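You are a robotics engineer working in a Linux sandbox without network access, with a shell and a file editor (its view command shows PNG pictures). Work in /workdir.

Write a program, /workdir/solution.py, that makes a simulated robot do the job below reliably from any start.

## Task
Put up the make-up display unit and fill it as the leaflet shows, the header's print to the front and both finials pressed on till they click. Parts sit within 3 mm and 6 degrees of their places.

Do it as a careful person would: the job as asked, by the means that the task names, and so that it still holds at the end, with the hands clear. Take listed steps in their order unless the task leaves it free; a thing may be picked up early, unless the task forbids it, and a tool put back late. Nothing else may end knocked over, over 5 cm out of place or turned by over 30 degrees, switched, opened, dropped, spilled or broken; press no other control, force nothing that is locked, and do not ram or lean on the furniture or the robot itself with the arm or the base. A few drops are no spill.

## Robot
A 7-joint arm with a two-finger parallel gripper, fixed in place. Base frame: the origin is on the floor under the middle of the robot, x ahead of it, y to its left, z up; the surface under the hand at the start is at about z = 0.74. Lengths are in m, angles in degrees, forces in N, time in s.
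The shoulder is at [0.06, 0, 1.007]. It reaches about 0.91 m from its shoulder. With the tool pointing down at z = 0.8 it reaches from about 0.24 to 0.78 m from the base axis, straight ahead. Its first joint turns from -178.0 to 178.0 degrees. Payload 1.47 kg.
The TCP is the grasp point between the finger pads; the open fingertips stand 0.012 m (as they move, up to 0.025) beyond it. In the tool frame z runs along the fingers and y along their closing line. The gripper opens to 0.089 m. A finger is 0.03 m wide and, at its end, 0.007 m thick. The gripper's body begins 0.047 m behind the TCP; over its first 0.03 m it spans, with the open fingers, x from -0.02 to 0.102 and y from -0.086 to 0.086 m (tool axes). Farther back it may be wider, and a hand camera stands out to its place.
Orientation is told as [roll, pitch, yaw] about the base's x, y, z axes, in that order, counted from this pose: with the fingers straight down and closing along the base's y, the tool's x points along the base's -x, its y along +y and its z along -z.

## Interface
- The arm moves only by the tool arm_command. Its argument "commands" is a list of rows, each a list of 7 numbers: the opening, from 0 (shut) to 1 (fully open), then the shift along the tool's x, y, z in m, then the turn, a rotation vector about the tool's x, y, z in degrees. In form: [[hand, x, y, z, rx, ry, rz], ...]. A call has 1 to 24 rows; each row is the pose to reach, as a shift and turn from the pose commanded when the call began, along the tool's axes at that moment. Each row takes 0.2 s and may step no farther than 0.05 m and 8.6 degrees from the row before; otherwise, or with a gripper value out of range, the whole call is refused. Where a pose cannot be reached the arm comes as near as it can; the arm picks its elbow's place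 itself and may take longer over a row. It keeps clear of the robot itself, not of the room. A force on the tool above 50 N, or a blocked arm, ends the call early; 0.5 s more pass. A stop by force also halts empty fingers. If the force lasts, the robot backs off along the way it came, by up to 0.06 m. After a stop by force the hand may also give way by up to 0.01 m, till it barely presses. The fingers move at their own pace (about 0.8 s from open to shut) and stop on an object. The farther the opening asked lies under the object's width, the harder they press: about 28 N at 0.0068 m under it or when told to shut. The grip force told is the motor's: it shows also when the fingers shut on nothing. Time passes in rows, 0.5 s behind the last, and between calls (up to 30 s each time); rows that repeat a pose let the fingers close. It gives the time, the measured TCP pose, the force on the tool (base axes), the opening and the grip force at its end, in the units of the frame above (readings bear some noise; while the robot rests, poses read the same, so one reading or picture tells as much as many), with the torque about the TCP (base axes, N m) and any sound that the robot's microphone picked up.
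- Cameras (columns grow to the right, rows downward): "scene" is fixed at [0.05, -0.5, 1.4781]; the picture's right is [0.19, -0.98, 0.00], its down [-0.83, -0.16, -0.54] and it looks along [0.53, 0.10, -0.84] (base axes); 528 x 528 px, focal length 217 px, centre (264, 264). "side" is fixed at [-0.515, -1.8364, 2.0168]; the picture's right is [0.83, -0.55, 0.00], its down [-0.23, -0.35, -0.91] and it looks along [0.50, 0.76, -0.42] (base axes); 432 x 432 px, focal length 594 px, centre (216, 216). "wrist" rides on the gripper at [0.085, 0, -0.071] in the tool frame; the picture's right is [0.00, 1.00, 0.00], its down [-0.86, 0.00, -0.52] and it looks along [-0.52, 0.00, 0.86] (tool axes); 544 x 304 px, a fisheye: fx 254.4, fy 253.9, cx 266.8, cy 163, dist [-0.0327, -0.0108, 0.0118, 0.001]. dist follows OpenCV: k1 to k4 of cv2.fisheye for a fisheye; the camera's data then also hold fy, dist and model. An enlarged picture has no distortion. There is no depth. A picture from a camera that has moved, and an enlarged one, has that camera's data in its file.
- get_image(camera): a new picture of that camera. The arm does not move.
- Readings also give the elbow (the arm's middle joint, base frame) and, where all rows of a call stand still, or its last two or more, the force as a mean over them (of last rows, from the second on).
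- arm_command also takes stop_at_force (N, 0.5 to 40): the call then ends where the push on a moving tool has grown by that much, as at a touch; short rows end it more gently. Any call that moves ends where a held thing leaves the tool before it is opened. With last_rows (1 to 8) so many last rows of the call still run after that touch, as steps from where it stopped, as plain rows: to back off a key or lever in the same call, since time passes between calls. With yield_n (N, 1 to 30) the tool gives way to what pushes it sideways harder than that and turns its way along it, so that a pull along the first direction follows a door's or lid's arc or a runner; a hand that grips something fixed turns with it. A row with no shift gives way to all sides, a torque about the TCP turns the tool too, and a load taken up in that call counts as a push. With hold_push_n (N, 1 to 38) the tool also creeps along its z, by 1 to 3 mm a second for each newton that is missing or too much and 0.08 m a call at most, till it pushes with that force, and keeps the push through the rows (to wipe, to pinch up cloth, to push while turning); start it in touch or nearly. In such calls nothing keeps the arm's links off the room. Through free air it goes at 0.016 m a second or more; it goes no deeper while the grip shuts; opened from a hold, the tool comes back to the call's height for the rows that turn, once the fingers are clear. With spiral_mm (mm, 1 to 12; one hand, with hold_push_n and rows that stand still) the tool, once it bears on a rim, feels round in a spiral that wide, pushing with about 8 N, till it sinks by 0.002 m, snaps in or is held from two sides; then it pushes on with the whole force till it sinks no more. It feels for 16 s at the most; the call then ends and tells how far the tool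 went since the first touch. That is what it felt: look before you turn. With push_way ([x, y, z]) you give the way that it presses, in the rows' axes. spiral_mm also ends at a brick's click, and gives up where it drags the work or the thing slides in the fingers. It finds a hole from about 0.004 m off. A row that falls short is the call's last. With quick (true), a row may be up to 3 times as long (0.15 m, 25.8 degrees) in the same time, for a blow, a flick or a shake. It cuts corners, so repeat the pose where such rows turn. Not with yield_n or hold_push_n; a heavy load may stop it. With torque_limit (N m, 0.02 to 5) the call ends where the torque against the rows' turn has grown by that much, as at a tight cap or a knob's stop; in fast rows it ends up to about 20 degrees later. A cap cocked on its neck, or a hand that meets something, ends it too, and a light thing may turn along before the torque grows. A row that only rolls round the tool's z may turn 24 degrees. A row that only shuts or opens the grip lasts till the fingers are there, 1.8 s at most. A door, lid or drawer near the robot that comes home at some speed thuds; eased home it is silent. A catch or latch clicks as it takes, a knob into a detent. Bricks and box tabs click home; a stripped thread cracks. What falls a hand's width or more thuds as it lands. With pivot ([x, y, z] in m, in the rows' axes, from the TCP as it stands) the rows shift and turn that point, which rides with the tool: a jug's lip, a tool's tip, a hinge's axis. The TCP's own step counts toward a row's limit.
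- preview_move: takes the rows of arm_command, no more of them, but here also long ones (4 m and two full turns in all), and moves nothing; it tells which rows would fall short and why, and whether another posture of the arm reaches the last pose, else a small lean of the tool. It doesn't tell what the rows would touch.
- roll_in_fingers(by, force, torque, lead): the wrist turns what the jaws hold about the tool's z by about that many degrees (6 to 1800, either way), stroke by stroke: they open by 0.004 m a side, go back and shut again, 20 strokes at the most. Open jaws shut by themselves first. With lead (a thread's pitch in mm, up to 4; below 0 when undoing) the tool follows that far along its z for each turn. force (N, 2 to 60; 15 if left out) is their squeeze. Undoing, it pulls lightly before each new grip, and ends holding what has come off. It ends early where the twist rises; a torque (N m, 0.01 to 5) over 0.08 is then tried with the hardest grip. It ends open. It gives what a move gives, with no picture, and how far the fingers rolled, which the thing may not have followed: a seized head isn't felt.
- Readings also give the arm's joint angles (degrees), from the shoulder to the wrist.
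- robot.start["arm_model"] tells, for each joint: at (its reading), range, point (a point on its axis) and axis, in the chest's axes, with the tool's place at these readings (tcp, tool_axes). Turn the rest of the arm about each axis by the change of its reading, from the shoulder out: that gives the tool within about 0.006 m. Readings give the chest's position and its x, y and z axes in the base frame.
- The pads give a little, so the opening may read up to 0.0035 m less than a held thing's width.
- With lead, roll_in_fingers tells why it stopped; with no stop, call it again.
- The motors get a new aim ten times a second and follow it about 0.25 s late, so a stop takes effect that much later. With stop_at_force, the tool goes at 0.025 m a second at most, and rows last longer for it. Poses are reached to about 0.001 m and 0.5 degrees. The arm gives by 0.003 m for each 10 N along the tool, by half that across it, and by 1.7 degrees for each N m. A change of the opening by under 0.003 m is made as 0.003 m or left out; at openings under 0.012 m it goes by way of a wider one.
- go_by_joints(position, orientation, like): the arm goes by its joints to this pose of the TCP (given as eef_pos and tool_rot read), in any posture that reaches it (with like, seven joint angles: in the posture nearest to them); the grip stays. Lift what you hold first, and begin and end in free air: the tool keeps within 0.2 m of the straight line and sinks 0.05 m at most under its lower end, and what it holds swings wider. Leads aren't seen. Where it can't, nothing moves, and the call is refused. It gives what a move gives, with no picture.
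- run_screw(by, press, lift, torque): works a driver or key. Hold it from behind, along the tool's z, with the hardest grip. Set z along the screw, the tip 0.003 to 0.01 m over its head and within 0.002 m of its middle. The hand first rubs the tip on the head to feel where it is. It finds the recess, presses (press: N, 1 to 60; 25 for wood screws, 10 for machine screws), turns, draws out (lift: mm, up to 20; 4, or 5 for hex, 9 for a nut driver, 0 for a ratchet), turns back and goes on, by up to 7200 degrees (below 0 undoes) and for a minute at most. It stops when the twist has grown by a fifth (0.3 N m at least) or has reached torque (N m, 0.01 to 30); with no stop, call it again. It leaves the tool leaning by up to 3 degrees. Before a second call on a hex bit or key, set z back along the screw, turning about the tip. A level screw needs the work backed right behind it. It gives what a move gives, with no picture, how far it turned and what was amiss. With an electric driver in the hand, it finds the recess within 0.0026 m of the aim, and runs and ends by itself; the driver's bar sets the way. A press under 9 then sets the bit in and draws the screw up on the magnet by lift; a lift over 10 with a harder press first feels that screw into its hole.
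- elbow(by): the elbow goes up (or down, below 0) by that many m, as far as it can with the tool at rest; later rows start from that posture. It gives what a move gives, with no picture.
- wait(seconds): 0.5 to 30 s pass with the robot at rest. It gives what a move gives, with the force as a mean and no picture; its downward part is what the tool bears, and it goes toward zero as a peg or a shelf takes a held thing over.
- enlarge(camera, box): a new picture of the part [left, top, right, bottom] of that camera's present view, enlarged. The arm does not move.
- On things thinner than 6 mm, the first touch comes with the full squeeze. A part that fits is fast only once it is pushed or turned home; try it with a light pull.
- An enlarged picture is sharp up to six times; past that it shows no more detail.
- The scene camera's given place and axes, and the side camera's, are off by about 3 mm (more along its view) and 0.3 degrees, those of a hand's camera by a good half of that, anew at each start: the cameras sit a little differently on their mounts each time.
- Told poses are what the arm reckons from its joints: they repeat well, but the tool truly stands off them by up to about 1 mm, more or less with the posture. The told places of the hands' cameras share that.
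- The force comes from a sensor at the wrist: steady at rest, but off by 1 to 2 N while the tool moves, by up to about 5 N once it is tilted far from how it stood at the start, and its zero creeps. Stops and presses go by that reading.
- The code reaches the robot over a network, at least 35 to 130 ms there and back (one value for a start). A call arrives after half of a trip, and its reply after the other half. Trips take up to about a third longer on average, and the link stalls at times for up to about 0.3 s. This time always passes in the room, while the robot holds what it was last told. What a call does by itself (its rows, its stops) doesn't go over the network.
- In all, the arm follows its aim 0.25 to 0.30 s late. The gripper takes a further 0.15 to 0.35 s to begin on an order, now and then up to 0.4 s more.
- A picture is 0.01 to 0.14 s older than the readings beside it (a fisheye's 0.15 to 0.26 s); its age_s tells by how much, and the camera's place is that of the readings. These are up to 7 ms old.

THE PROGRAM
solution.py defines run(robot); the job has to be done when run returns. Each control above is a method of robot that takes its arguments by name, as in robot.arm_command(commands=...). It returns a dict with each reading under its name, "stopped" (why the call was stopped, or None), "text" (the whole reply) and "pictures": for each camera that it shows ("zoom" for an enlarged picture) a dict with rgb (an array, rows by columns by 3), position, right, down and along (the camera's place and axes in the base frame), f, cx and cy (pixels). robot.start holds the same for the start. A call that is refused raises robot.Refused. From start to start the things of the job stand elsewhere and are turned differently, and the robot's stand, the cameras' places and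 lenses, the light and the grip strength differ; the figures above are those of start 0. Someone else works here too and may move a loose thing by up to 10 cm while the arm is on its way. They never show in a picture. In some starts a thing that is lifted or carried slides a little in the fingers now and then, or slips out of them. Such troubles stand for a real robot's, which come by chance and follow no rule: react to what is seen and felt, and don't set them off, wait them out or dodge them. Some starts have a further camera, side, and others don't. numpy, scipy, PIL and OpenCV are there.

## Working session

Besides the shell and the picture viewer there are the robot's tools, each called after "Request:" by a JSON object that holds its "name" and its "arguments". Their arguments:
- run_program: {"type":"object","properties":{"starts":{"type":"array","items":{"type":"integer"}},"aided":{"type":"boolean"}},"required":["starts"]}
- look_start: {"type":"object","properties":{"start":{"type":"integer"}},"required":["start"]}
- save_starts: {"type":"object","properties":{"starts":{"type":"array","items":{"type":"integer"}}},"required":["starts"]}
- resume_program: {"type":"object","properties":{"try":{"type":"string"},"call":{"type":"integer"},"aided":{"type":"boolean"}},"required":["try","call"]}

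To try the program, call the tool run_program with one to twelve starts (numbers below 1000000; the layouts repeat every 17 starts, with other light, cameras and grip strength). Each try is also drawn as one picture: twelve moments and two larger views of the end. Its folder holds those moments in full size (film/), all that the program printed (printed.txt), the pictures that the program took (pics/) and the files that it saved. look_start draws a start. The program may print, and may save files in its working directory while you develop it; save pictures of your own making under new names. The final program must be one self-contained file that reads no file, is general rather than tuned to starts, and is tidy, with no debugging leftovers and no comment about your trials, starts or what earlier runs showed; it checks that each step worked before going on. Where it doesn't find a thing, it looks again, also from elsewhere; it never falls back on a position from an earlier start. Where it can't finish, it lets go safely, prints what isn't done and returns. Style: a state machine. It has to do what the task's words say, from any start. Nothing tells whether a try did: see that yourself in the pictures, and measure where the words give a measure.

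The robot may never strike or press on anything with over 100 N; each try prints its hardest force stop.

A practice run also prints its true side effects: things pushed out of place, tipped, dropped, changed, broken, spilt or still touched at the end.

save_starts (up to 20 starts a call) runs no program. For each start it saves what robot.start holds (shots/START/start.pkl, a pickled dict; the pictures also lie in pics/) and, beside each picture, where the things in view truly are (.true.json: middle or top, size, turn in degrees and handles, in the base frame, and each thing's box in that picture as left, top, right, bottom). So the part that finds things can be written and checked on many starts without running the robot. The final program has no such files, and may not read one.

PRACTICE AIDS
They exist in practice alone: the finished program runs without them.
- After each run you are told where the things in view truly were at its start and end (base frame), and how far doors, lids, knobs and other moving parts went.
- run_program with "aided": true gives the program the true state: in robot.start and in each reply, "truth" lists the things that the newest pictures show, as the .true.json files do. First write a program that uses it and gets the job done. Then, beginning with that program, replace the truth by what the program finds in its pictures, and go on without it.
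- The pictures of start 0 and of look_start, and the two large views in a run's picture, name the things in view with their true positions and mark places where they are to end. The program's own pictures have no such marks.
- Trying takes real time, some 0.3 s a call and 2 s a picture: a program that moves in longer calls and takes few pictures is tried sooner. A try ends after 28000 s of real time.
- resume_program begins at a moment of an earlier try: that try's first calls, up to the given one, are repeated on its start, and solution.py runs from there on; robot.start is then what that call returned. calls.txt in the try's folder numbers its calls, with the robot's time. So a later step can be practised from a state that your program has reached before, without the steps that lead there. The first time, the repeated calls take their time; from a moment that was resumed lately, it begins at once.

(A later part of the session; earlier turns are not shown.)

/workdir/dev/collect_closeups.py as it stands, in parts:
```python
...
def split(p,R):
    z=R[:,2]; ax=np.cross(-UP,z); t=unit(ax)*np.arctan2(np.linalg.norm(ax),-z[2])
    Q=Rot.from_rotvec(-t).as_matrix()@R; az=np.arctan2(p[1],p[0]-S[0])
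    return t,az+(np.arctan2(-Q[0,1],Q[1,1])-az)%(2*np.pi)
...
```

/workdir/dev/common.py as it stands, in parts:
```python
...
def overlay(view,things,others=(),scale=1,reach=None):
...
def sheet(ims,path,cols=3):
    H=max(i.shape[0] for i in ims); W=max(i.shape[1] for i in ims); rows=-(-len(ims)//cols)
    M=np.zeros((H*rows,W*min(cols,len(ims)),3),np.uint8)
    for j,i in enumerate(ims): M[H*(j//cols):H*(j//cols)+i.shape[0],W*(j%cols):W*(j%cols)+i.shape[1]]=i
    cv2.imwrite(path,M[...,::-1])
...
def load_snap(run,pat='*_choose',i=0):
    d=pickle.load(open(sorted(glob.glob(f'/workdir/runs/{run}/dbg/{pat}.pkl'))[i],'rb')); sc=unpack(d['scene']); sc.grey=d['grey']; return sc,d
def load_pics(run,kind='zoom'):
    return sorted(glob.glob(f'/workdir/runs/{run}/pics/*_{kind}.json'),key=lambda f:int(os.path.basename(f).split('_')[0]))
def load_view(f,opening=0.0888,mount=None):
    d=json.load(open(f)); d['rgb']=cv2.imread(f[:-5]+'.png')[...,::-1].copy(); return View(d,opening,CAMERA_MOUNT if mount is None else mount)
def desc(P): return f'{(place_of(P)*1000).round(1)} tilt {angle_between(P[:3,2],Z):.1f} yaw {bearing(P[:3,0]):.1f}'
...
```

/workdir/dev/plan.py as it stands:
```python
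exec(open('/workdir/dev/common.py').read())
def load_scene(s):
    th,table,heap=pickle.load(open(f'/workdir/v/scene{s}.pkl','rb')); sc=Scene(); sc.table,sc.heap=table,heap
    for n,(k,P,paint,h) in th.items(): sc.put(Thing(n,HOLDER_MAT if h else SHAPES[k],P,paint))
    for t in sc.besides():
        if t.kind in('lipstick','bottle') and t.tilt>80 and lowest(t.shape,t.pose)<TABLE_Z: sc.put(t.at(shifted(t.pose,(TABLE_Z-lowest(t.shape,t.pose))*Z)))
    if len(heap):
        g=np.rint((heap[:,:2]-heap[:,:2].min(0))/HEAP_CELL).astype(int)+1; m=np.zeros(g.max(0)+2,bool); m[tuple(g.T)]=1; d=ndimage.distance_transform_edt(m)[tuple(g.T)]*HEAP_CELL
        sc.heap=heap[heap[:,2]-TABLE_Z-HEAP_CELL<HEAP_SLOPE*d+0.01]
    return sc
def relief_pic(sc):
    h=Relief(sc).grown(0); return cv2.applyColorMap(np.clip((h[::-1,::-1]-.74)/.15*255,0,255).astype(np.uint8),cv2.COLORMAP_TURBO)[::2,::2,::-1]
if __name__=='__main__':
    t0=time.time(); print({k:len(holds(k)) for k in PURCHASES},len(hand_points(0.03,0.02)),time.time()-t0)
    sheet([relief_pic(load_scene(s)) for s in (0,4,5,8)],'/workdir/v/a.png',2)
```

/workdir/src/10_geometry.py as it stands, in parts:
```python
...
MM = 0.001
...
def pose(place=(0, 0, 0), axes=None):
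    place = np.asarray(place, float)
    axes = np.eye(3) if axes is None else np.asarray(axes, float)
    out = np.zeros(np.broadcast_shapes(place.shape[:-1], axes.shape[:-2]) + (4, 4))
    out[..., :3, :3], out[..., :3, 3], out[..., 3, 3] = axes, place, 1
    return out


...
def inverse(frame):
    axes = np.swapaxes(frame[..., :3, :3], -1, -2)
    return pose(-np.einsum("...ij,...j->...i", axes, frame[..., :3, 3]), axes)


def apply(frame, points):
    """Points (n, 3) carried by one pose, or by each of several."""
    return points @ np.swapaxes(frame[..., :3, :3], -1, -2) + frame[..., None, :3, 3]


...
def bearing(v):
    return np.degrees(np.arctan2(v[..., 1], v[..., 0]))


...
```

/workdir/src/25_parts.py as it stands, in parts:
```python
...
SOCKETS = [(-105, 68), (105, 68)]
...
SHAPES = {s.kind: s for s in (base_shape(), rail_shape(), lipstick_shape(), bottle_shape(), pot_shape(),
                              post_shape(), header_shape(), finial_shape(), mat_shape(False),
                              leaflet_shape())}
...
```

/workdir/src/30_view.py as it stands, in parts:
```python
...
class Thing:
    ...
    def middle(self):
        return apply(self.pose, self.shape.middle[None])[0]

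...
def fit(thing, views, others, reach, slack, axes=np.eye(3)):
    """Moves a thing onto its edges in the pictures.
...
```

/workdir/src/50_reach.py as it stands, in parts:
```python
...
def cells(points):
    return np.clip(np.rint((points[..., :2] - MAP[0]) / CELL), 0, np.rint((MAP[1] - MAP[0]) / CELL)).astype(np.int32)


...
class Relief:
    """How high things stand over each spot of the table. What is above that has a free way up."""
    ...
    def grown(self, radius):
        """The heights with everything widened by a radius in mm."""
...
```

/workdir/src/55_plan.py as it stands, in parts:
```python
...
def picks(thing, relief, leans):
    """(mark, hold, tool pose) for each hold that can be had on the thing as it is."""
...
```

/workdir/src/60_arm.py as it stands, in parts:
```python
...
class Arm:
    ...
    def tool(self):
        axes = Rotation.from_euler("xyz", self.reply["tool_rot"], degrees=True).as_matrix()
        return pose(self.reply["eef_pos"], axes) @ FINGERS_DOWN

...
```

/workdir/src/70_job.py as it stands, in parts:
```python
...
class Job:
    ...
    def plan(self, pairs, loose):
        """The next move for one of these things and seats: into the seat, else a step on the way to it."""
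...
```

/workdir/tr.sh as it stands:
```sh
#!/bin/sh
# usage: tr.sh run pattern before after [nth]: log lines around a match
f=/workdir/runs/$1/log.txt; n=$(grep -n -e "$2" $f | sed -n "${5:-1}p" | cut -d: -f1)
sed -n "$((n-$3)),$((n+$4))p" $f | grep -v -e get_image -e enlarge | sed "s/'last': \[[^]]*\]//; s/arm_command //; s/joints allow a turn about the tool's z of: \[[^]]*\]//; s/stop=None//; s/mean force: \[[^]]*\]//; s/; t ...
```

```bash
cd /workdir && ls runs | tail -20; for s in 2 3; do echo "--- $s"; grep -n -e '!!' -e 'plan ' -e 'mount' runs/019_start$s/log.txt | cut -c1-170; done
```

```text
009_start4
009_start5
009_start6
009_start7
009_start8
010_start0
011_start0
012_start0
013_start0
014_start0
015_start0
016_start0
017_start0
018_start0
019_start1
019_start2
019_start3
019_start4
019_start5
019_start6
--- 2
43:   mount [-0.93  0.08 -0.56] [ 0.08 -0.11 -0.01] cpu 27 missing []
67:   plan rail -> rail mark 11.6 lean 0 w 0.035 grip [ 0.  0. 38.] q7 -11/76 cpu 0.4
98:   plan pink lipstick -> pink lipstick mark 12.9 lean 0 w 0.019 grip [ 0.  0. 67.] q7 41/-10 cpu 0.9
132:   plan orange lipstick -> orange lipstick mark 8.9 lean 15 w 0.019 grip [-0. 14. 62.] q7 86/57 cpu 0.6
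163:   plan red lipstick -> red lipstick mark 9.4 lean 15 w 0.019 grip [-0. 14. 62.] q7 -47/55 cpu 0.6
181:!! TROUBLE the arm didn't get where it should (stopped in row 13: the held thing left the tool; the commanded pose is now the measured one)
211:   mount [-0.93  0.08 -0.56] [ 0.08 -0.11 -0.01] cpu 4 missing []
235:   plan purple lipstick -> purple lipstick mark 13.1 lean 0 w 0.019 grip [ 0.  0. 67.] q7 -10/-19 cpu 0.8
266:   plan brown lipstick -> brown lipstick mark 9.6 lean 15 w 0.019 grip [-0. 14. 62.] q7 -21/51 cpu 0.9
298:   plan beige lipstick -> None mark 4.1 lean 90 w 0.019 grip [  0. -21.  66.] q7 -12/140 cpu 1.8
328:   plan beige lipstick -> beige lipstick mark 10.5 lean 0 w 0.019 grip [ 0.  0. 67.] q7 -3/-96 cpu 0.3
362:   plan right finial -> None mark 10.7 lean 0 w 0.0245 grip [ 0.  0. 30.] q7 -34/-0 cpu 10.0
420:   mount [-0.93  0.08 -0.56] [ 0.08 -0.11 -0.01] cpu 3 missing []
444:   plan light bottle -> light bottle mark 12.6 lean 0 w 0.022600000000000002 grip [ 0.  0. 88.] q7 -2/74 cpu 10.1
504:   mount [-0.93  0.08 -0.56] [ 0.08 -0.11 -0.01] cpu 3 missing []
528:   plan dark bottle -> dark bottle mark 12.9 lean 0 w 0.022600000000000002 grip [ 0.  0. 88.] q7 6/49 cpu 9.7
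586:   mount [-0.93  0.08 -0.56] [ 0.08 -0.11 -0.01] cpu 3 missing []
610:   plan pink pot -> pink pot mark 12.1 lean 0 w 0.037 grip [ 0.  0. 39.] q7 4/-5 cpu 9.6
675:   mount [-0.93  0.08 -0.56] [ 0.08 -0.11 -0.01] cpu 3 missing []
699:   plan gold pot -> gold pot mark 10.2 lean 0 w 0.037 grip [ 0.  0. 37.] q7 -5/137 cpu 8.0
758:   mount [-0.93  0.08 -0.56] [ 0.08 -0.11 -0.01] cpu 3 missing []
782:   plan teal pot -> teal pot mark 10.6 lean 0 w 0.037 grip [ 0.  0. 37.] q7 5/10 cpu 9.0
843:   mount [-0.93  0.08 -0.56] [ 0.08 -0.11 -0.01] cpu 3 missing []
867:   plan purple pot -> purple pot mark 10.6 lean 0 w 0.037 grip [ 0.  0. 37.] q7 -2/123 cpu 9.1
926:   mount [-0.93  0.08 -0.56] [ 0.08 -0.11 -0.01] cpu 3 missing []
950:   plan left post -> left post mark 13.0 lean 0 w 0.022 grip [  0.   0. 130.] q7 -35/-2 cpu 9.3
1010:   mount [-0.93  0.08 -0.56] [ 0.08 -0.11 -0.01] cpu 3 missing []
1034:   plan right post -> right post mark 8.7 lean 15 w 0.022 grip [  0. -10. 133.] q7 -56/-32 cpu 8.0
1095:   mount [-0.93  0.08 -0.56] [ 0.08 -0.11 -0.01] cpu 3 missing []
1119:   plan header -> header mark 9.9 lean 0 w 0.004 grip [-40.   0.  93.] q7 55/82 cpu 8.8
1166:!! TROUBLE the header doesn't go into its seat
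1207:   mount [-0.93  0.08 -0.56] [ 0.08 -0.11 -0.01] cpu 3 missing []
1231:   plan header -> header mark 9.8 lean 0 w 0.004 grip [-40.   0.  93.] q7 55/82 cpu 7.9
1274:!! TROUBLE the header doesn't go into its seat
1315:   mount [-0.93  0.08 -0.56] [ 0.08 -0.11 -0.01] cpu 4 missing []
1339:   plan left finial -> left finial mark 11.5 lean 0 w 0.0245 grip [ 0.  0. 30.] q7 4/-2 cpu 9.4
1373:   plan left finial -> left finial mark 6.8 lean 0 w 0.0 grip [ 0.  0. 45.] q7 -2/-2 cpu 0.1
1420:   mount [-0.93  0.08 -0.56] [ 0.08 -0.11 -0.01] cpu 3 missing []
1444:   plan right finial -> right finial mark 11.9 lean 0 w 0.0245 grip [ 0.  0. 28.] q7 -1/7 cpu 9.2
1478:   plan right finial -> right finial mark 6.8 lean 0 w 0.0 grip [ 0.  0. 45.] q7 7/7 cpu 0.1
1523:   mount [-0.93  0.08 -0.56] [ 0.08 -0.11 -0.01] cpu 3 missing []
--- 3
48:   mount [ 0.88 -1.44 -1.05] [0.13 0.04 0.02] cpu 28 missing []
72:   plan rail -> rail mark 11.5 lean 0 w 0.035 grip [ 0.  0. 38.] q7 -13/87 cpu 0.4
104:   plan beige lipstick -> beige lipstick mark 12.8 lean 0 w 0.019 grip [ 0.  0. 67.] q7 -33/3 cpu 0.7
136:   plan pink lipstick -> pink lipstick mark 10.4 lean 0 w 0.019 grip [ 0.  0. 67.] q7 -12/91 cpu 0.3
171:   plan orange lipstick -> orange lipstick mark 9.0 lean 15 w 0.019 grip [-0. 14. 62.] q7 -65/72 cpu 0.4
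204:   plan purple lipstick -> purple lipstick mark 12.8 lean 0 w 0.019 grip [ 0.  0. 67.] q7 32/-7 cpu 0.5
235:   plan brown lipstick -> brown lipstick mark 8.5 lean 15 w 0.019 grip [  0. -14.  62.] q7 -37/-114 cpu 0.6
265:   plan red lipstick -> None mark 5.4 lean 60 w 0.019 grip [-0. 22. 68.] q7 111/-45 cpu 1.8
296:   plan red lipstick -> red lipstick mark 7.2 lean 0 w 0.019 grip [ 0.  0. 67.] q7 10/86 cpu 0.4
328:   plan light bottle -> light bottle mark 12.5 lean 0 w 0.022600000000000002 grip [ 0.  0. 88.] q7 -2/-83 cpu 0.9
360:   plan dark bottle -> dark bottle mark 12.7 lean 0 w 0.022600000000000002 grip [ 0.  0. 88.] q7 1/62 cpu 0.7
390:   plan pink pot -> pink pot mark 12.0 lean 0 w 0.037 grip [ 0.  0. 39.] q7 30/6 cpu 0.7
422:   plan gold pot -> gold pot mark 9.1 lean 0 w 0.037 grip [ 0.  0. 37.] q7 3/-0 cpu 0.6
454:   plan purple pot -> purple pot mark 12.1 lean 0 w 0.037 grip [ 0.  0. 39.] q7 4/-13 cpu 1.2
485:   plan teal pot -> teal pot mark 7.5 lean 0 w 0.037 grip [ 0.  0. 37.] q7 -80/-7 cpu 0.6
520:   plan left post -> left post mark 12.7 lean 0 w 0.022 grip [  0.   0. 130.] q7 -19/6 cpu 0.7
552:   plan right post -> right post mark 9.2 lean 15 w 0.022 grip [  0. -10. 133.] q7 -43/-15 cpu 0.3
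613:   mount [ 0.88 -1.44 -1.05] [0.13 0.04 0.02] cpu 3 missing []
637:   plan left finial -> left finial mark 11.4 lean 0 w 0.0245 grip [ 0.  0. 28.] q7 5/7 cpu 2.7
700:   mount [ 0.88 -1.44 -1.05] [0.13 0.04 0.02] cpu 3 missing []
724:   plan right finial -> right finial mark 7.7 lean 15 w 0.0245 grip [ 0. -6. 31.] q7 69/4 cpu 2.1
788:   mount [ 0.88 -1.44 -1.05] [0.13 0.04 0.02] cpu 3 missing []
```

View /workdir/start0/pics/000_scene.png

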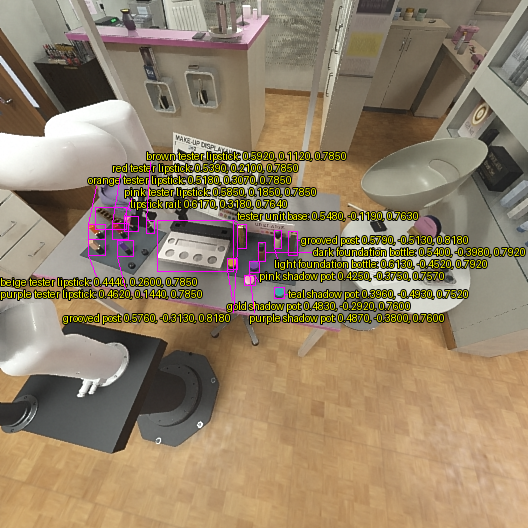

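```bash
cd /workdir && sed -n 163,182p runs/019_start2/log.txt | grep -v -e get_image -e enlarge | sed "s/'last': \[[^]]*\]//; s/arm_command //; s/joints allow a turn about the tool's z of: \[[^]]*\]//; s/stop=None//; s/mean force: \[[^]]*\]//" | cut -c1-200; sed -n 211,234p runs/019_start2/log.txt; W=190 ./tr.sh 019_start2 "plan header" 0 48
```

```text
   plan red lipstick -> red lipstick mark 9.4 lean 15 w 0.019 grip [-0. 14. 62.] q7 -47/55 cpu 0.6
== approach after #94 red lipstick
#95 {'n': 1, } -> t145.8 p[0.5293, -0.1202, 0.8817] r[0.1, -15.0, 89.7] F[0.0, 0.5, 0.2] w0.0281 q[-25, 12, 5, 116, 16, 58, 61]  | 
#96 {'n': 22, } -> t150.9 p[0.5217, 0.2838, 0.8734] r[3.0, -12.3, -99.4] F[0.2, 0.3, 0.8] w0.0281 q[7, 28, 34, 99, -28, 67, -29]  | 
#97 {'n': 4, } -> t152.3 p[0.5196, 0.3158, 0.8724] r[0.3, -14.9, -85.3] F[0.4, 0.1, 0.8] w0.0281 q[12, 33, 35, 93, -32, 72, -38]  |  
   locate red lipstick [520.8 302.  745.6] tilt 0.1 yaw 92.7 moved [-0.9 -0.2  0.3] share 0.90/0.90/70
== grasp after #99 red lipstick
#100 {'n': 1, } -> t153.4 p[0.5206, 0.3172, 0.8563] r[0.0, -15.1, -87.2] F[0.3, 0.3, 0.3] w0.0281 q[12, 35, 34, 92, -32, 72, -36]  | 
#101 {'stop_at_force': 6.0, 'n': 10, } -> t156.0 p[0.5195, 0.3163, 0.808] r[0.3, -14.9, -87.3] F[0.2, 0.2, 0.7] w0.0281 q[13, 38, 32, 95, -35, 66, -33]  | 
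#102 {'n': 1, } -> t157.2 p[0.5195, 0.3164, 0.8079] r[0.3, -14.9, -87.3] F[0.0, 0.1, 0.6] w0.0189 q[13, 39, 32, 95, -35, 66, -33]  |  
== carry after #102 red lipstick
#103 {'n': 4, } -> t158.7 p[0.5194, 0.3163, 0.8331] r[0.3, -14.8, -87.3] F[0.0, 0.0, 0.3] w0.0189 q[13, 36, 33, 94, -33, 68, -34]  | 
#104 {'n': 3, } -> t160.0 p[0.519, 0.3165, 0.904] r[0.3, -14.9, -87.3] F[0.1, 0.2, 0.3] w0.0189 q[12, 31, 35, 90, -29, 76, -38]  | 
#105 elbow {'by': 0.2} -> t161.1 p[0.5196, 0.3164, 0.904] r[0.3, -14.9, -87.3] F[0.2, 0.1, 0.2] w0.0189 q[19, 29, 26, 90, -25, 75, -41]  | out of reach, approached as far as the arm can: row 1
   SOUND ['heard: thud']
#106 {'n': 22, } -> t164.3 p[0.5246, 0.0663, 0.9143] r[-1.3, 0.3, 174.4] F[0.0, 0.0, 0.4] w0.0 q[-1, 3, 9, 123, 1, 54, 13] stop=stopped in row 13: the held thing left the tool; the commanded pose is n
!! TROUBLE the arm didn't get where it should (stopped in row 13: the held thing left the tool; the commanded pose is now the measured one)
== recover after #106 red lipstick
   mount [-0.93  0.08 -0.56] [ 0.08 -0.11 -0.01] cpu 4 missing []
     base [ 532.8 -120.3  738.5] tilt 0.1 yaw -89.8
     leaflet [749.2 -86.1 737.3] tilt 34.8 yaw -85.5
     first mat [533.7 195.1 738.4] tilt 0.4 yaw 85.4
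     second mat [ 550.8 -416.6  739.3] tilt 0.1 yaw -87.1
     header [ 647.2 -410.6  748. ] tilt 0.0 yaw -87.3
     left post [ 570.4 -314.6  748. ] tilt 0.0 yaw -86.8
     right post [ 580.8 -514.5  748. ] tilt 0.0 yaw -87.6
     pink pot [ 388.7 -334.3  739.8] tilt 0.0 yaw -94.5
     gold pot [ 457.2 -310.3  747.8] tilt 0.0 yaw 26.8
     teal pot [ 491.2 -521.7  748. ] tilt 0.0 yaw 94.7
     purple pot [ 484.  -385.9  748. ] tilt 0.0 yaw -85.3
     light bottle [ 581.6 -391.5  747.9] tilt 0.0 yaw 175.2
     dark bottle [ 474.4 -446.   748. ] tilt 0.0 yaw 171.7
     purple lipstick [575.8 286.3 748. ] tilt 0.0 yaw -50.5
     beige lipstick [661.7 126.4 749. ] tilt 90.0 yaw -147.1
     brown lipstick [505.6 269.2 748. ] tilt 0.0 yaw 149.3
     left finial [439.3  91.9 744. ] tilt 0.6 yaw 145.4
     right finial [598.5  65.6 745.1] tilt 4.0 yaw -76.1
     rail [ 529.4 -120.5  751.5] tilt 0.0 yaw 90.1
     pink lipstick [529.8 -78.9 759.5] tilt 0.0 yaw -90.3
     orange lipstick [ 529.8 -107.1  760.4] tilt 0.0 yaw 179.3
     red lipstick [509.4  34.4 749.2] tilt 90.0 yaw -137.6
== choose after #133 
   plan header -> header mark 9.9 lean 0 w 0.004 grip [-40.   0.  93.] q7 55/82 cpu 8.8
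== approach after #607 header
#608 {'n': 16, } -> t877.9 p[0.643, -0.3705, 0.8944] r[0.2, 0.1, 92.7] F[-0.3, 0.4, 0.4] w0.0149 q[-23, 54, -21, 50, 17, 78, 48]
   locate header [ 646.9 -411.8  748. ] tilt 0.0 yaw -86.9 moved [-0.8 -1.2 -0. ] share 0.96/0.96/85
== grasp after #610 header
#611 {'n': 1, } -> t878.9 p[0.6457, -0.3716, 0.8848] r[-0.2, -0.2, 93.2] F[-0.2, 0.5, 0.7] w0.0149 q[-23, 55, -20, 50, 17, 77, 48]
#612 {'stop_at_force': 6.0, 'n': 9, } -> t881.4 p[0.6444, -0.3719, 0.8406] r[0.2, 0.1, 93.2] F[-0.3, 0.6, 0.7] w0.0149 q[-22, 56, -20, 55, 17, 71, 47]
#613 {'n': 1, } -> t882.8 p[0.6444, -0.3718, 0.8402] r[0.1, 0.1, 93.2] F[0.5, 0.8, 0.7] w0.0041 q[-22, 56, -20, 56, 17, 71, 47]
== carry after #613 header
#614 {'n': 4, } -> t884.2 p[0.6439, -0.3719, 0.8654] r[0.3, 0.0, 93.2] F[-0.3, 0.5, -0.2] w0.0041 q[-23, 55, -20, 53, 17, 74, 48]
#615 {'n': 1, } -> t885.3 p[0.6444, -0.3722, 0.8823] r[0.2, 0.0, 93.2] F[-0.2, 0.3, 0.1] w0.0041 q[-23, 55, -20, 51, 17, 77, 48]
#616 elbow {'by': 0.2} -> t886.2 p[0.6443, -0.3721, 0.8818] r[0.3, 0.0, 93.2] F[-0.3, 0.3, 0.0] w0.0041 q[-23, 55, -20, 51, 17, 77, 48]  | out of reach, approached as far as the arm can: row
#617 {'n': 11, } -> t889.1 p[0.6017, -0.0796, 1.0048] r[-0.1, 0.3, 90.0] F[-0.3, 0.4, -0.1] w0.0041 q[9, 14, -20, 93, 5, 73, 78]
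== align after #618 header
   held foot shift [ 0.04 -0.02 -0.04] turn [-0.06  0.05 -0.01] share 0.93/0.93/48
#620 {'n': 4, } -> t890.7 p[0.6011, -0.0804, 0.9854] r[-0.1, 0.3, 90.1] F[-0.2, 0.5, 0.1] w0.0041 q[9, 15, -19, 96, 5, 70, 78]
   held foot shift [ 0.03  0.   -0.04] turn [ 0.01  0.03 -0.  ] share 0.93/0.93/48
== insert after #621 header
#622 {'stop_at_force': 6.0, 'n': 24, } -> t892.9 p[0.6025, -0.0801, 0.9801] r[-0.2, -0.3, 89.9] F[-0.5, 0.2, 1.3] w0.0041 q[8, 15, -19, 96, 6, 69, 78] stop=stopped in row 8: the force on the
#623 {'hold_push_n': 12, 'spiral_mm': 3,  'n': 4, } -> t910.1 p[0.6003, -0.0798, 0.9794] r[-0.5, -0.6, 89.8] F[0.1, -0.7, 8.4] w0.0041 q[8, 15, -19, 98, 6, 68, 78]  |   the tool went since t
#624 {'n': 4, } -> t911.5 p[0.5996, -0.0788, 0.9835] r[0.0, -0.3, 90.3] F[-0.3, 0.5, -0.2] w0.0041 q[8, 15, -19, 97, 5, 70, 78]
#625 {'n': 3, } -> t912.8 p[0.5999, -0.0798, 0.9891] r[-0.7, -0.2, 89.8] F[-0.3, 0.6, -0.1] w0.0041 q[8, 14, -19, 97, 5, 69, 78]
== align after #625 header
   held foot shift [ 0.03  0.   -0.01] turn [ 0.    0.04 -0.01] share 0.93/0.93/48
#627 {'n': 3, } -> t914.1 p[0.601, -0.0805, 0.9849] r[0.0, -0.3, 89.8] F[-0.2, 0.6, -0.2] w0.0041 q[8, 15, -19, 96, 5, 70, 78]
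   held foot shift [ 0.03 -0.   -0.  ] turn [-0.    0.04  0.01] share 0.93/0.93/48
== insert after #628 header
#629 {'stop_at_force': 6.0, 'n': 24, } -> t916.2 p[0.6022, -0.0804, 0.9806] r[-0.1, 0.4, 90.3] F[-0.2, 0.8, 1.5] w0.0041 q[8, 15, -19, 96, 5, 69, 78] stop=stopped in row 7: the force on the 
#630 {'hold_push_n': 12, 'spiral_mm': 3,  'n': 4, } -> t933.5 p[0.5992, -0.0807, 0.9805] r[-0.9, 0.3, 89.9] F[0.8, 0.7, 8.2] w0.0041 q[8, 14, -19, 98, 5, 68, 78]  |   the tool went since the
#631 {'n': 4, } -> t934.9 p[0.5979, -0.0803, 0.9834] r[0.1, -0.1, 90.1] F[-0.2, 0.5, -0.1] w0.0041 q[8, 14, -18, 97, 5, 70, 78]
#632 {'n': 3, } -> t936.1 p[0.5993, -0.0817, 0.9903] r[-0.9, 0.3, 90.1] F[-0.2, 0.4, -0.1] w0.0041 q[8, 14, -19, 97, 4, 69, 78]
== align after #632 header
   held foot shift [ 0.04  0.   -0.02] turn [ 0.01  0.04 -0.02] share 0.93/0.93/48
#634 {'n': 3, } -> t937.5 p[0.6014, -0.0795, 0.9848] r[0.1, -0.2, 90.1] F[-0.2, 0.6, 0.0] w0.0041 q[8, 15, -18, 96, 5, 70, 78]
   held foot shift [ 0.02 -0.   -0.03] turn [-0.01  0.02  0.02] share 0.93/0.93/48
== insert after #635 header
#636 {'stop_at_force': 6.0, 'n': 24, } -> t939.6 p[0.6019, -0.0811, 0.9796] r[-0.1, -0.5, 90.1] F[-0.4, 0.1, 1.4] w0.0041 q[7, 15, -18, 96, 6, 69, 78] stop=stopped in row 7: the force on the
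#637 {'hold_push_n': 12, 'spiral_mm': 3,  'n': 4, } -> t957.0 p[0.6006, -0.0803, 0.9783] r[-0.3, -0.8, 90.3] F[-0.3, -1.2, 8.3] w0.0041 q[7, 15, -18, 97, 6, 68, 77]  |   the tool went since 
!! TROUBLE the header doesn't go into its seat
== recover after #637 header
```

```bash
cd /workdir && sed -n 613,636p runs/019_start3/log.txt | grep -e header -e post -e base -e mat -e leaf -e finial; cat dev/why.py; cat dev/simplan.py; cat dev/det.py
```

```text
     base [669.6 -29.3 738.4] tilt 0.1 yaw -89.7
     leaflet [830.9  37.7 742.2] tilt 35.2 yaw -93.8
     first mat [648.2 270.6 739. ] tilt 0.2 yaw -85.6
     second mat [ 632.5 -311.1  740. ] tilt 0.1 yaw -90.1
     header [ 729.4 -311.   747.8] tilt 0.0 yaw -90.0
     left finial [571.4 155.  747.8] tilt 0.0 yaw 162.3
     right finial [726.2 151.3 745.5] tilt 3.1 yaw 3.2
     left post [736.7  76.  752.1] tilt 0.1 yaw -90.1
     right post [ 738.9 -134.1  752.1] tilt 0.1 yaw -89.4
exec(open('/workdir/dev/plan.py').read().split("if __name__")[0])
ims=[]
for a in sys.argv[1:]:
    s,name=a.split(':'); s=int(s); sc=load_scene(s); t=sc.things[name+' lipstick' if ' ' not in name else name]
    for o in list(sc.besides(t.name)):
        if o.kind=='rail' or (o.kind=='lipstick' and o.tilt<10): del sc.things[o.name]
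    rel=Relief(sc,t.name); ps=picks(t,rel,(0,180))
    tr=[x for x in truth_things(load_survey(s)[1]) if x.paint==t.paint and x.kind==t.kind]
    print(a,'mid',t.middle.round(3),'axis',t.pose[:3,2].round(2),'x',t.pose[:3,0].round(2),'truth',tr and tr[0].t['centre'],'picks',len(ps),sorted({h.lean for _,h,_ in ps}),'best %.1f'%max([m for m,_,_ in ps],default=-99))
    h=Relief(sc).grown(0); c=cells(t.middle); im=cv2.applyColorMap(np.clip((h[c[0]-130:c[0]+130,c[1]-130:c[1]+130][::-1,::-1]-.74)/.1*255,0,255).astype(np.uint8),cv2.COLORMAP_TURBO)[...,::-1].copy()
    cv2.arrowedLine(im,(130,130),(int(130-50*t.pose[1,2]),int(130-50*t.pose[0,2])),(255,255,255)); cv2.putText(im,a,(3,12),0,0.45,(255,255,255)); ims.append(im)
sheet(ims,'/workdir/v/a.png',4)
exec(open('/workdir/dev/plan.py').read().split("if __name__")[0])
class R: start={}
for s in map(int,sys.argv[1].split(',')):
    j=Job(R()); j.scene=sc=load_scene(s); j.clicked={s.name for s in SEATS}; t0=time.time(); out=[]; tool=Job.survey_poses(0)[2]
    for _ in range(40):
        j.surveyed=True
        if j.choose() is not State.APPROACH: break
        m=j.move; up=approach(m.pick,LOOK_HEIGHT); pts=hand_around(m.hold)
        r1=Relief(sc).route(tool,up,pts[::2],OVER_LOOSE); del sc.things[m.thing.name]
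        r2=Relief(sc).route(shifted(m.pick,0.025*Z),shifted(m.place,((m.seat.depth if m.seat else 0)+HOVER)*Z),np.vstack([pts,apply(inverse(m.hold.grip),surface(m.thing.shape))])[::2],TABLE_Z)
        sc.put(m.thing.at(m.place@inverse(m.hold.grip))); tool=shifted(m.place,0.04*Z)
        if not m.seat: j.setbacks[m.thing.name]+=1
        if m.mark<float(os.environ.get('M',6)) or not m.seat or r1 is None or r2 is None or m.hold.lean>15: out.append(f"{m.thing.name}{'' if m.seat else '>down' if sc.things[m.thing.name].tilt>45 else '>up'} m{m.mark:.1f} l{m.hold.lean}"+' NOROUTE1'*(r1 is None)+' NOROUTE2'*(r2 is None))
    print(s,'%.0fs'%(time.time()-t0),'UNDONE',[x.name for x in SEATS if not sc.occupant(x)],'; '.join(out),flush=True)
exec(open('/workdir/dev/common.py').read())
ims=[]
for s in map(int,sys.argv[1].split(',')):
    vs,tr=load_survey(s,'zw'); th=truth_things(tr); t0=time.time()
    sc=Scene(); sc.recognise(vs); t1=time.time(); line=['**MISS '+t.name for t in sc.missing()]
    first=dict(sc.things); sc.recognise(vs)
    cols=[Colours(v,sc.grey) for v in vs]
    for f in sc.things.values():
        m=[t for t in th if t.kind==f.kind and t.paint==f.paint]; note=''
        e=fit(f,vs[:8],sc.besides(f.name),0.001,NEAR).share; c=paint_seen(f,cols,sc.besides(f.name))[0]
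        if f.name in first and apart(first[f.name].pose,f.pose)[0]>0.002: note+=' MOVED'
        if m:
            t=min(m,key=lambda t:np.linalg.norm(t.middle-f.middle)); d=np.linalg.norm(np.array(t.t['centre'])-f.middle)*1000
            if d>5.5 or abs(f.tilt-t.t['tilt'])>4: note+=f'**BAD d{d:.0f} tilt {f.tilt:.0f}/{t.t["tilt"]}'
        if f.kind=='header': note+=' print %s/%s yaw %.0f'%(*[None if x is None else round(float(x),2) for x in (print_contrast(f,vs[:8]),print_contrast(f.at(f.pose@turn(180*Z)),vs[:8]))],bearing(f.pose[:3,0]))
        if f.kind=='finial' and f.tilt>2: note+=' t%.0f'%f.tilt
        if f.kind!='leaflet' and (note or e<0.42 or c<0.35): line.append(f'{f.name} {e:.2f}/{c:.2f}'+note)
    print(s,'%.0f+%.0fs'%(t1-t0,time.time()-t1),'holders',sum(t.shape is HOLDER_MAT for t in sc.besides()),'heap %.0f'%((sc.heap[:,2].max()-.74)*1000 if len(sc.heap) else 0),'; '.join(line),flush=True)
    pickle.dump(({n:(t.kind,t.pose,t.paint,t.shape is HOLDER_MAT) for n,t in sc.things.items()},sc.table,sc.heap),open(f'/workdir/v/scene{s}.pkl','wb'))
    if len(sys.argv)>2: ims+=[overlay(vs[int(j)],sc.besides()) for j in sys.argv[2].split(',')]
if ims: sheet(ims,'/workdir/v/a.png')
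```

```bash
cd /workdir && cat > dev/why2.py <<'EOF'
exec(open('/workdir/dev/common.py').read())
def relief_im(sc,t,r=130):
    h=Relief(sc).grown(0); c=cells(t.middle); im=cv2.applyColorMap(np.clip((h[c[0]-r:c[0]+r,c[1]-r:c[1]+r][::-1,::-1]-.74)/.1*255,0,255).astype(np.uint8),cv2.COLORMAP_TURBO)[...,::-1].copy()
    cv2.arrowedLine(im,(r,r),(int(r-50*t.pose[1,2]),int(r-50*t.pose[0,2])),(255,255,255)); return im
if __name__=='__main__':
  ims=[]
  for a in sys.argv[1:]:
    run,pat,name=a.split(':'); sc,d=load_snap(run,pat+'_choose'); t=sc.things[name]
    rel=Relief(sc,t.name); ps=picks(t,rel,(0,180))
    print(a,'mid',t.middle.round(3),'axis',t.pose[:3,2].round(2),'picks',len(ps),sorted({h.lean for _,h,_ in ps}),'best %.1f'%max([m for m,_,_ in ps],default=-99))
    ims.append(relief_im(sc,t))
  sheet(ims,'/workdir/v/a.png',4)
EOF
ls runs/019_start2/dbg | grep choose | head -12 | tr '\n' ' '; ls runs/019_start3/dbg | grep choose | tail -8 | tr '\n' ' '; python3 dev/why2.py "019_start2:0133:red lipstick"; grep -n "red tester" runs/019_start2/*.txt | head
```

```text
0040_choose.pkl 0057_choose.pkl 0077_choose.pkl 0094_choose.pkl 0133_choose.pkl 0150_choose.pkl 0168_choose.pkl 0187_choose.pkl 0206_choose.pkl 0224_choose.pkl 0252_choose.pkl 0269_choose.pkl 0295_choose.pkl 0312_choose.pkl 0329_choose.pkl 0357_choose.pkl 0375_choose.pkl 0403_choose.pkl 0422_choose.pkl 0450_choose.pkl 019_start2:0133:red lipstick mid [0.546 0.039 0.749] axis [0.99 0.12 0.  ] picks 0 [] best -99.0
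```

View /workdir/v/a.png

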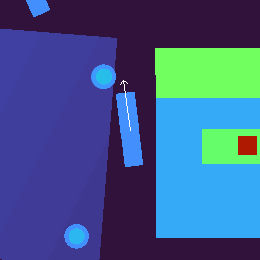

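```bash
cd /workdir && ls runs/019_start2 && cat dev/plan.py | head -12 && cat > /tmp/a.py <<'EOF'
exec(open('/workdir/dev/plan.py').read().split("if __name__")[0])
for s in range(17):
    sc=load_scene(s); T=sc.things; b=T['base']
    socks=apply(b.pose,np.array([[*p,0] for p in SOCKETS])*MM)
    f=lambda n: (T[n].middle[:2]*1000).round().astype(int).tolist() if n in T else None
    print(s,'base',f('base'),'%.0f'%bearing(b.pose[:3,0]),'sock',(socks[:,:2]*1000).round().astype(int).tolist(),'hdr',f('header'),'%.0f'%bearing(T['header'].pose[:3,0]) if 'header' in T else '','posts',f('left post'),f('right post'),'fin',f('left finial'),f('right finial'),'table',(sc.table*1000).round().astype(int).ravel().tolist())
EOF
python3 /tmp/a.py
```

```text
calls.txt
dbg
film
film.png
log.txt
pics
printed.txt
solution.py
exec(open('/workdir/dev/common.py').read())
def load_scene(s):
    th,table,heap=pickle.load(open(f'/workdir/v/scene{s}.pkl','rb')); sc=Scene(); sc.table,sc.heap=table,heap
    for n,(k,P,paint,h) in th.items(): sc.put(Thing(n,HOLDER_MAT if h else SHAPES[k],P,paint))
    for t in sc.besides():
        if t.kind in('lipstick','bottle') and t.tilt>80 and lowest(t.shape,t.pose)<TABLE_Z: sc.put(t.at(shifted(t.pose,(TABLE_Z-lowest(t.shape,t.pose))*Z)))
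    if len(heap):
        g=np.rint((heap[:,:2]-heap[:,:2].min(0))/HEAP_CELL).astype(int)+1; m=np.zeros(g.max(0)+2,bool); m[tuple(g.T)]=1; d=ndimage.distance_transform_edt(m)[tuple(g.T)]*HEAP_CELL
        sc.heap=heap[heap[:,2]-TABLE_Z-HEAP_CELL<HEAP_SLOPE*d+0.01]
    return sc
def relief_pic(sc):
    h=Relief(sc).grown(0); return cv2.applyColorMap(np.clip((h[::-1,::-1]-.74)/.15*255,0,255).astype(np.uint8),cv2.COLORMAP_TURBO)[::2,::2,::-1]
0 base [547, -119] -90 sock [[616, -14], [615, -224]] hdr [650, -410] -89 posts [577, -311] [579, -511] fin [474, 79] [403, 100] table [305, -700, 945, 475]
1 base [586, -69] -90 sock [[654, 36], [654, -174]] hdr [684, -359] -90 posts [611, -259] [612, -460] fin [602, 99] [556, 109] table [355, -700, 945, 530]
2 base [532, -123] -90 sock [[600, -18], [600, -228]] hdr [647, -412] -87 posts [570, -316] [579, -515] fin [598, 63] [438, 91] table [305, -700, 945, 475]
3 base [667, -29] -90 sock [[734, 77], [736, -133]] hdr [727, -309] -90 posts [656, -209] [655, -409] fin [569, 156] [723, 153] table [400, -700, 945, 575]
4 base [436, -79] 5 sock [[325, -20], [534, -2]] hdr None  posts [508, -260] [508, -460] fin [434, 125] [379, 130] table [255, -700, 945, 530]
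5 base [539, -71] -93 sock [[613, 31], [602, -179]] hdr [628, -361] -90 posts [556, -262] [557, -462] fin [413, 134] [492, 127] table [305, -700, 945, 525]
6 base [600, -104] -2 sock [[498, -33], [708, -39]] hdr [688, -408] -85 posts [607, -316] [626, -513] fin [558, 93] [503, 86] table [355, -700, 945, 475]
7 base [580, 32] -90 sock [[648, 137], [648, -73]] hdr [677, -258] -90 posts [605, -358] [605, -159] fin [508, 212] [626, 196] table [350, -570, 945, 630]
8 base [632, -20] -90 sock [[700, 85], [700, -125]] hdr [732, -310] -90 posts [658, -410] [656, -211] fin [588, 165] [533, 169] table [405, -700, 945, 580]
9 base [532, 29] -90 sock [[600, 134], [599, -76]] hdr [630, -262] -87 posts [553, -166] [564, -366] fin [494, 210] [439, 210] table [300, -575, 945, 630]
10 base [579, -19] -91 sock [[649, 85], [645, -125]] hdr [702, -322] -93 posts [625, -418] [637, -218] fin [498, 159] [590, 161] table [355, -620, 945, 575]
11 base [492, -71] -88 sock [[555, 36], [564, -174]] hdr [581, -360] -90 posts [509, -261] [509, -460] fin [480, 125] [400, 130] table [260, -670, 945, 525]
12 base [482, -120] -90 sock [[550, -15], [550, -225]] hdr [582, -418] -93 posts [516, -316] [505, -514] fin [529, 72] [433, 68] table [255, -700, 945, 475]
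13 base [481, -69] -90 sock [[549, 36], [549, -174]] hdr None  posts [527, -261] [524, -461] fin [485, 122] [396, 112] table [255, -700, 945, 525]
14 base [533, -122] -90 sock [[601, -18], [601, -228]] hdr [629, -411] -90 posts [558, -312] [559, -512] fin [579, 52] [458, 79] table [305, -700, 945, 475]
15 base [480, -21] -90 sock [[548, 84], [548, -126]] hdr [258, -221] -90 posts [506, -210] [505, -412] fin [397, 172] [452, 171] table [255, -625, 945, 575]
16 base [536, -120] -91 sock [[607, -16], [602, -226]] hdr [641, -411] -92 posts [572, -310] [566, -509] fin [572, 53] [445, 60] table [305, -700, 945, 475]
```

```bash
cd /workdir && cat dev/pics.py; ls runs/019_start2/dbg | awk -F_ '$1>=540 && $1<=680' | grep -v pkl | tr '\n' ' '; grep -n "locate .* post" runs/019_start2/log.txt | cut -c1-140; grep -n -i post runs/019_start2/printed.txt | head; ls runs/019_start2/pics | tail -3; sed -n 1,5p runs/019_start2/calls.txt
```

```text
import sys,glob,cv2,numpy as np
ims=[]
S=int(sys.argv[1])
for a in sys.argv[2:]:
    run,pat=a.split(':'); 
    for f in sorted(glob.glob(f'/workdir/runs/{run}/dbg/{pat}*.jpg'))[:1]:
        im=cv2.resize(cv2.imread(f),(S,S),interpolation=cv2.INTER_AREA); cv2.putText(im,f.split('/')[-3][4:]+' '+f.split('/')[-1][:-4],(3,12),0,0.45,(0,255,255)); ims.append(im)
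c=min(len(ims),max(1,1250//S)); ims+=[0*ims[0]]*(-len(ims)%c)
cv2.imwrite('/workdir/v/a.png',np.vstack([np.hstack(ims[i:i+c]) for i in range(0,len(ims),c)]))
0566_right_post.jpg 0573_base.jpg 0575_base.jpg 0579_right_post.jpg 0610_header.jpg 0675_header.jpg 956:   locate left post [ 570.6 -314.6  747.6] tilt 0.1 yaw -87.3 moved [ 0.3  0.1 -0.4] share 0.88/0.87/141
980:   locate left post [601.2 -15.7 752. ] tilt 0.1 yaw -90.0 moved [-0.5 -0.1 -0.3] share 0.91/0.92/124
1040:   locate right post [ 580.3 -514.3  747.8] tilt 0.2 yaw -87.2 moved [-0.3  0.4 -0.2] share 0.83/0.80/141
1064:   locate right post [ 601.3 -225.2  752.2] tilt 0.1 yaw -89.9 moved [ 0.   0.1 -0.3] share 0.84/0.82/127
1360:   locate left post [600.8 -15.5 751.8] tilt 0.0 yaw -89.9 moved [-0.5  0.1 -0.2] share 0.91/0.91/56
1364:   locate left post [600.7 -15.4 751.6] tilt 0.0 yaw -90.0 moved [-0.2  0.2 -0.2] share 0.90/0.90/34
1378:   locate left post [600.8 -15.9 751.5] tilt 0.0 yaw -91.0 moved [ 0.1 -0.5 -0. ] share 0.88/0.88/75
1465:   locate right post [ 600.7 -225.7  751.9] tilt 0.0 yaw -90.4 moved [-0.8 -0.6 -0.3] share 0.87/0.87/73
1469:   locate right post [ 600.1 -225.6  751.7] tilt 0.0 yaw -89.2 moved [-0.6  0.1 -0.2] share 0.82/0.82/36
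1483:   locate right post [ 599.5 -225.6  751.6] tilt 0.1 yaw -89.9 moved [-0.5  0.1 -0. ] share 0.90/0.84/95
14:left post: 0.7
15:right post: 1.0
903_wrist.png
904_zoom.json
904_zoom.png
1 2.2 s arm_command
2 6.6 s go_by_joints
3 6.7 s get_image
4 6.8 s enlarge
5 8.6 s go_by_joints
```

```bash
cd /workdir && cat > /tmp/a.py <<'EOF'
exec(open('/workdir/dev/common.py').read())
run='019_start2'
sc,d=load_snap(run,'0621_insert')
fs=load_pics(run); ims=[]
for f in fs:
    j=json.load(open(f)); p=np.array(j['position'])
    v=None
    if abs(p[1]+0.165)<0.012 and abs(p[0]-0.601)<0.01 and p[2]>1.04 and p[2]<1.09:
        v=load_view(f,0.0041,d['mount']); print(f,p,v.rgb.shape,v.focal)
        posts=[sc.things[n] for n in('left post','right post')]
        h=Thing('header',SHAPES['header'],v.tool@inverse(d['grip']))
        for t in posts:
            r=fit(t,[v],[h],0.003,(3,3,0.4,1,1,3)); print('   ',t.name,desc(r.thing.pose),'top',(apply(r.thing.pose,np.array([[0,0,.135]]))*1000).round(1),'%.2f %.2f %.0f'%r[1:])
        print('   header foot',(apply(h.pose,np.array([[-.0988,0,0],[.0988,0,0]]))*1000).round(1).tolist())
        ims.append(overlay(v,posts+[h]))
sheet(ims[:2],'/workdir/v/a.png',2)
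EOF
python3 /tmp/a.py
```

```text
/workdir/runs/019_start2/pics/666_zoom.json [ 0.6014 -0.1645  1.0759] (544, 544, 3) [323.9 323.9]
    left post [601.6 -13.2 752. ] tilt 0.3 yaw -90.2 top [[601.  -12.7 887. ]] 0.69 0.69 57
    right post [ 602.  -228.5  752.2] tilt 0.3 yaw -90.0 top [[ 602.4 -228.1  887.2]] 0.71 0.71 8
   header foot [[602.0, -21.3, 912.2], [602.4, -218.9, 913.2]]
/workdir/runs/019_start2/pics/668_zoom.json [ 0.6005 -0.1653  1.0565] (544, 544, 3) [323.9 323.9]
    left post [600.6 -11.9 752. ] tilt 0.2 yaw -90.2 top [[601.  -11.9 887. ]] 0.55 0.54 57
    right post [ 601.1 -232.2  752.2] tilt 0.6 yaw -89.9 top [[ 601.4 -230.8  887.2]] 0.72 0.72 10
   header foot [[601.1, -22.1, 892.8], [601.6, -219.7, 893.8]]
/workdir/runs/019_start2/pics/674_zoom.json [ 0.5985 -0.1651  1.0591] (544, 544, 3) [323.9 323.9]
    left post [602.1 -13.1 752. ] tilt 0.7 yaw -90.1 top [[600.3 -13.  887. ]] 0.57 0.56 56
    right post [ 601.8 -225.3  752.2] tilt 0.2 yaw -90.0 top [[ 602.1 -225.1  887.2]] 0.66 0.66 6
   header foot [[601.4, -20.5, 896.7], [601.1, -218.1, 895.9]]
/workdir/runs/019_start2/pics/676_zoom.json [ 0.6    -0.1656  1.0548] (544, 544, 3) [323.9 323.9]
    left post [600.4 -13.4 752. ] tilt 0.2 yaw -90.2 top [[600.9 -13.4 887. ]] 0.52 0.50 59
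    right post [ 600.4 -225.5  752.2] tilt 1.0 yaw -89.9 top [[ 602.7 -224.7  887.2]] 0.42 0.42 15
   header foot [[600.9, -20.7, 892.6], [600.6, -218.3, 891.5]]
/workdir/runs/019_start2/pics/681_zoom.json [ 0.5979 -0.1661  1.0609] (544, 544, 3) [323.9 323.9]
    left post [601.9 -11.8 752. ] tilt 0.8 yaw -90.2 top [[600.1 -11.7 887. ]] 0.60 0.60 56
    right post [ 602.1 -225.3  752.2] tilt 0.7 yaw -90.1 top [[ 603.7 -225.3  887.2]] 0.63 0.63 17
   header foot [[600.8, -22.9, 897.3], [601.3, -220.5, 898.2]]
/workdir/runs/019_start2/pics/683_zoom.json [ 0.6008 -0.1648  1.0545] (544, 544, 3) [323.9 323.9]
    left post [600.  -10.9 752. ] tilt 0.3 yaw -90.3 top [[600.7 -11.  887. ]] 0.56 0.56 57
    right post [ 600.4 -225.   752.2] tilt 0.2 yaw -89.8 top [[ 600.9 -224.9  887.2]] 0.48 0.48 4
   header foot [[600.9, -20.3, 892.0], [601.3, -217.9, 891.3]]
/workdir/runs/019_start2/pics/733_zoom.json [ 0.5988 -0.166   1.0772] (544, 544, 3) [323.9 323.9]
    left post [599.2 -13.2 752. ] tilt 0.5 yaw -90.2 top [[600.3 -12.6 887. ]] 0.59 0.58 56
    right post [ 600.5 -225.4  752.2] tilt 0.5 yaw -89.8 top [[ 601.7 -225.   887.2]] 0.55 0.55 21
   header foot [[599.2, -20.9, 915.2], [600.1, -218.5, 913.8]]
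/workdir/runs/019_start2/pics/735_zoom.json [ 0.6005 -0.1648  1.0556] (544, 544, 3) [323.9 323.9]
    left post [601.1 -12.9 752. ] tilt 0.3 yaw -90.3 top [[600.5 -12.6 887. ]] 0.59 0.59 54
    right post [ 601.7 -225.3  752.2] tilt 0.5 yaw -89.8 top [[ 600.8 -224.8  887.2]] 0.34 0.34 19
   header foot [[601.9, -20.7, 892.7], [602.8, -218.3, 892.6]]
/workdir/runs/019_start2/pics/741_zoom.json [ 0.6013 -0.1655  1.0583] (544, 544, 3) [323.7 323.7]
    left post [601.1 -13.2 752. ] tilt 0.6 yaw -89.9 top [[602.5 -12.8 887. ]] 0.70 0.70 52
    right post [ 601.6 -225.3  752.2] tilt 0.2 yaw -89.9 top [[ 601.3 -225.   887.2]] 0.37 0.37 17
   header foot [[603.1, -20.1, 896.6], [603.2, -217.7, 894.8]]
/workdir/runs/019_start2/pics/743_zoom.json [ 0.5996 -0.1662  1.0573] (544, 544, 3) [323.9 323.9]
    left post [601.1 -13.4 752. ] tilt 0.2 yaw -90.1 top [[601.1 -13.  887. ]] 0.51 0.51 59
    right post [ 601.4 -225.2  752.2] tilt 0.2 yaw -89.8 top [[ 601.1 -224.9  887.2]] 0.43 0.43 12
   header foot [[601.8, -19.9, 896.4], [602.0, -217.5, 893.6]]
/workdir/runs/019_start2/pics/745_zoom.json [ 0.6016 -0.1659  1.057 ] (544, 544, 3) [323.9 323.9]
    left post [600.2 -13.2 752. ] tilt 0.5 yaw -90.2 top [[601.2 -12.7 887. ]] 0.65 0.65 58
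    right post [ 601.3 -225.2  752.2] tilt 0.1 yaw -89.9 top [[ 601.5 -225.   887.2]] 0.00 0.00 0
   header foot [[601.9, -20.0, 895.7], [602.0, -217.6, 893.4]]
/workdir/runs/019_start2/pics/747_zoom.json [ 0.6017 -0.1667  1.056 ] (544, 544, 3) [323.9 323.9]
    left post [601.2 -12.4 752. ] tilt 0.1 yaw -90.2 top [[601.3 -12.2 887. ]] 0.51 0.51 57
    right post [ 601.3 -225.2  752.2] tilt 0.1 yaw -89.9 top [[ 601.5 -225.   887.2]] 0.00 0.00 0
   header foot [[602.2, -20.9, 894.7], [602.2, -218.5, 892.4]]
```

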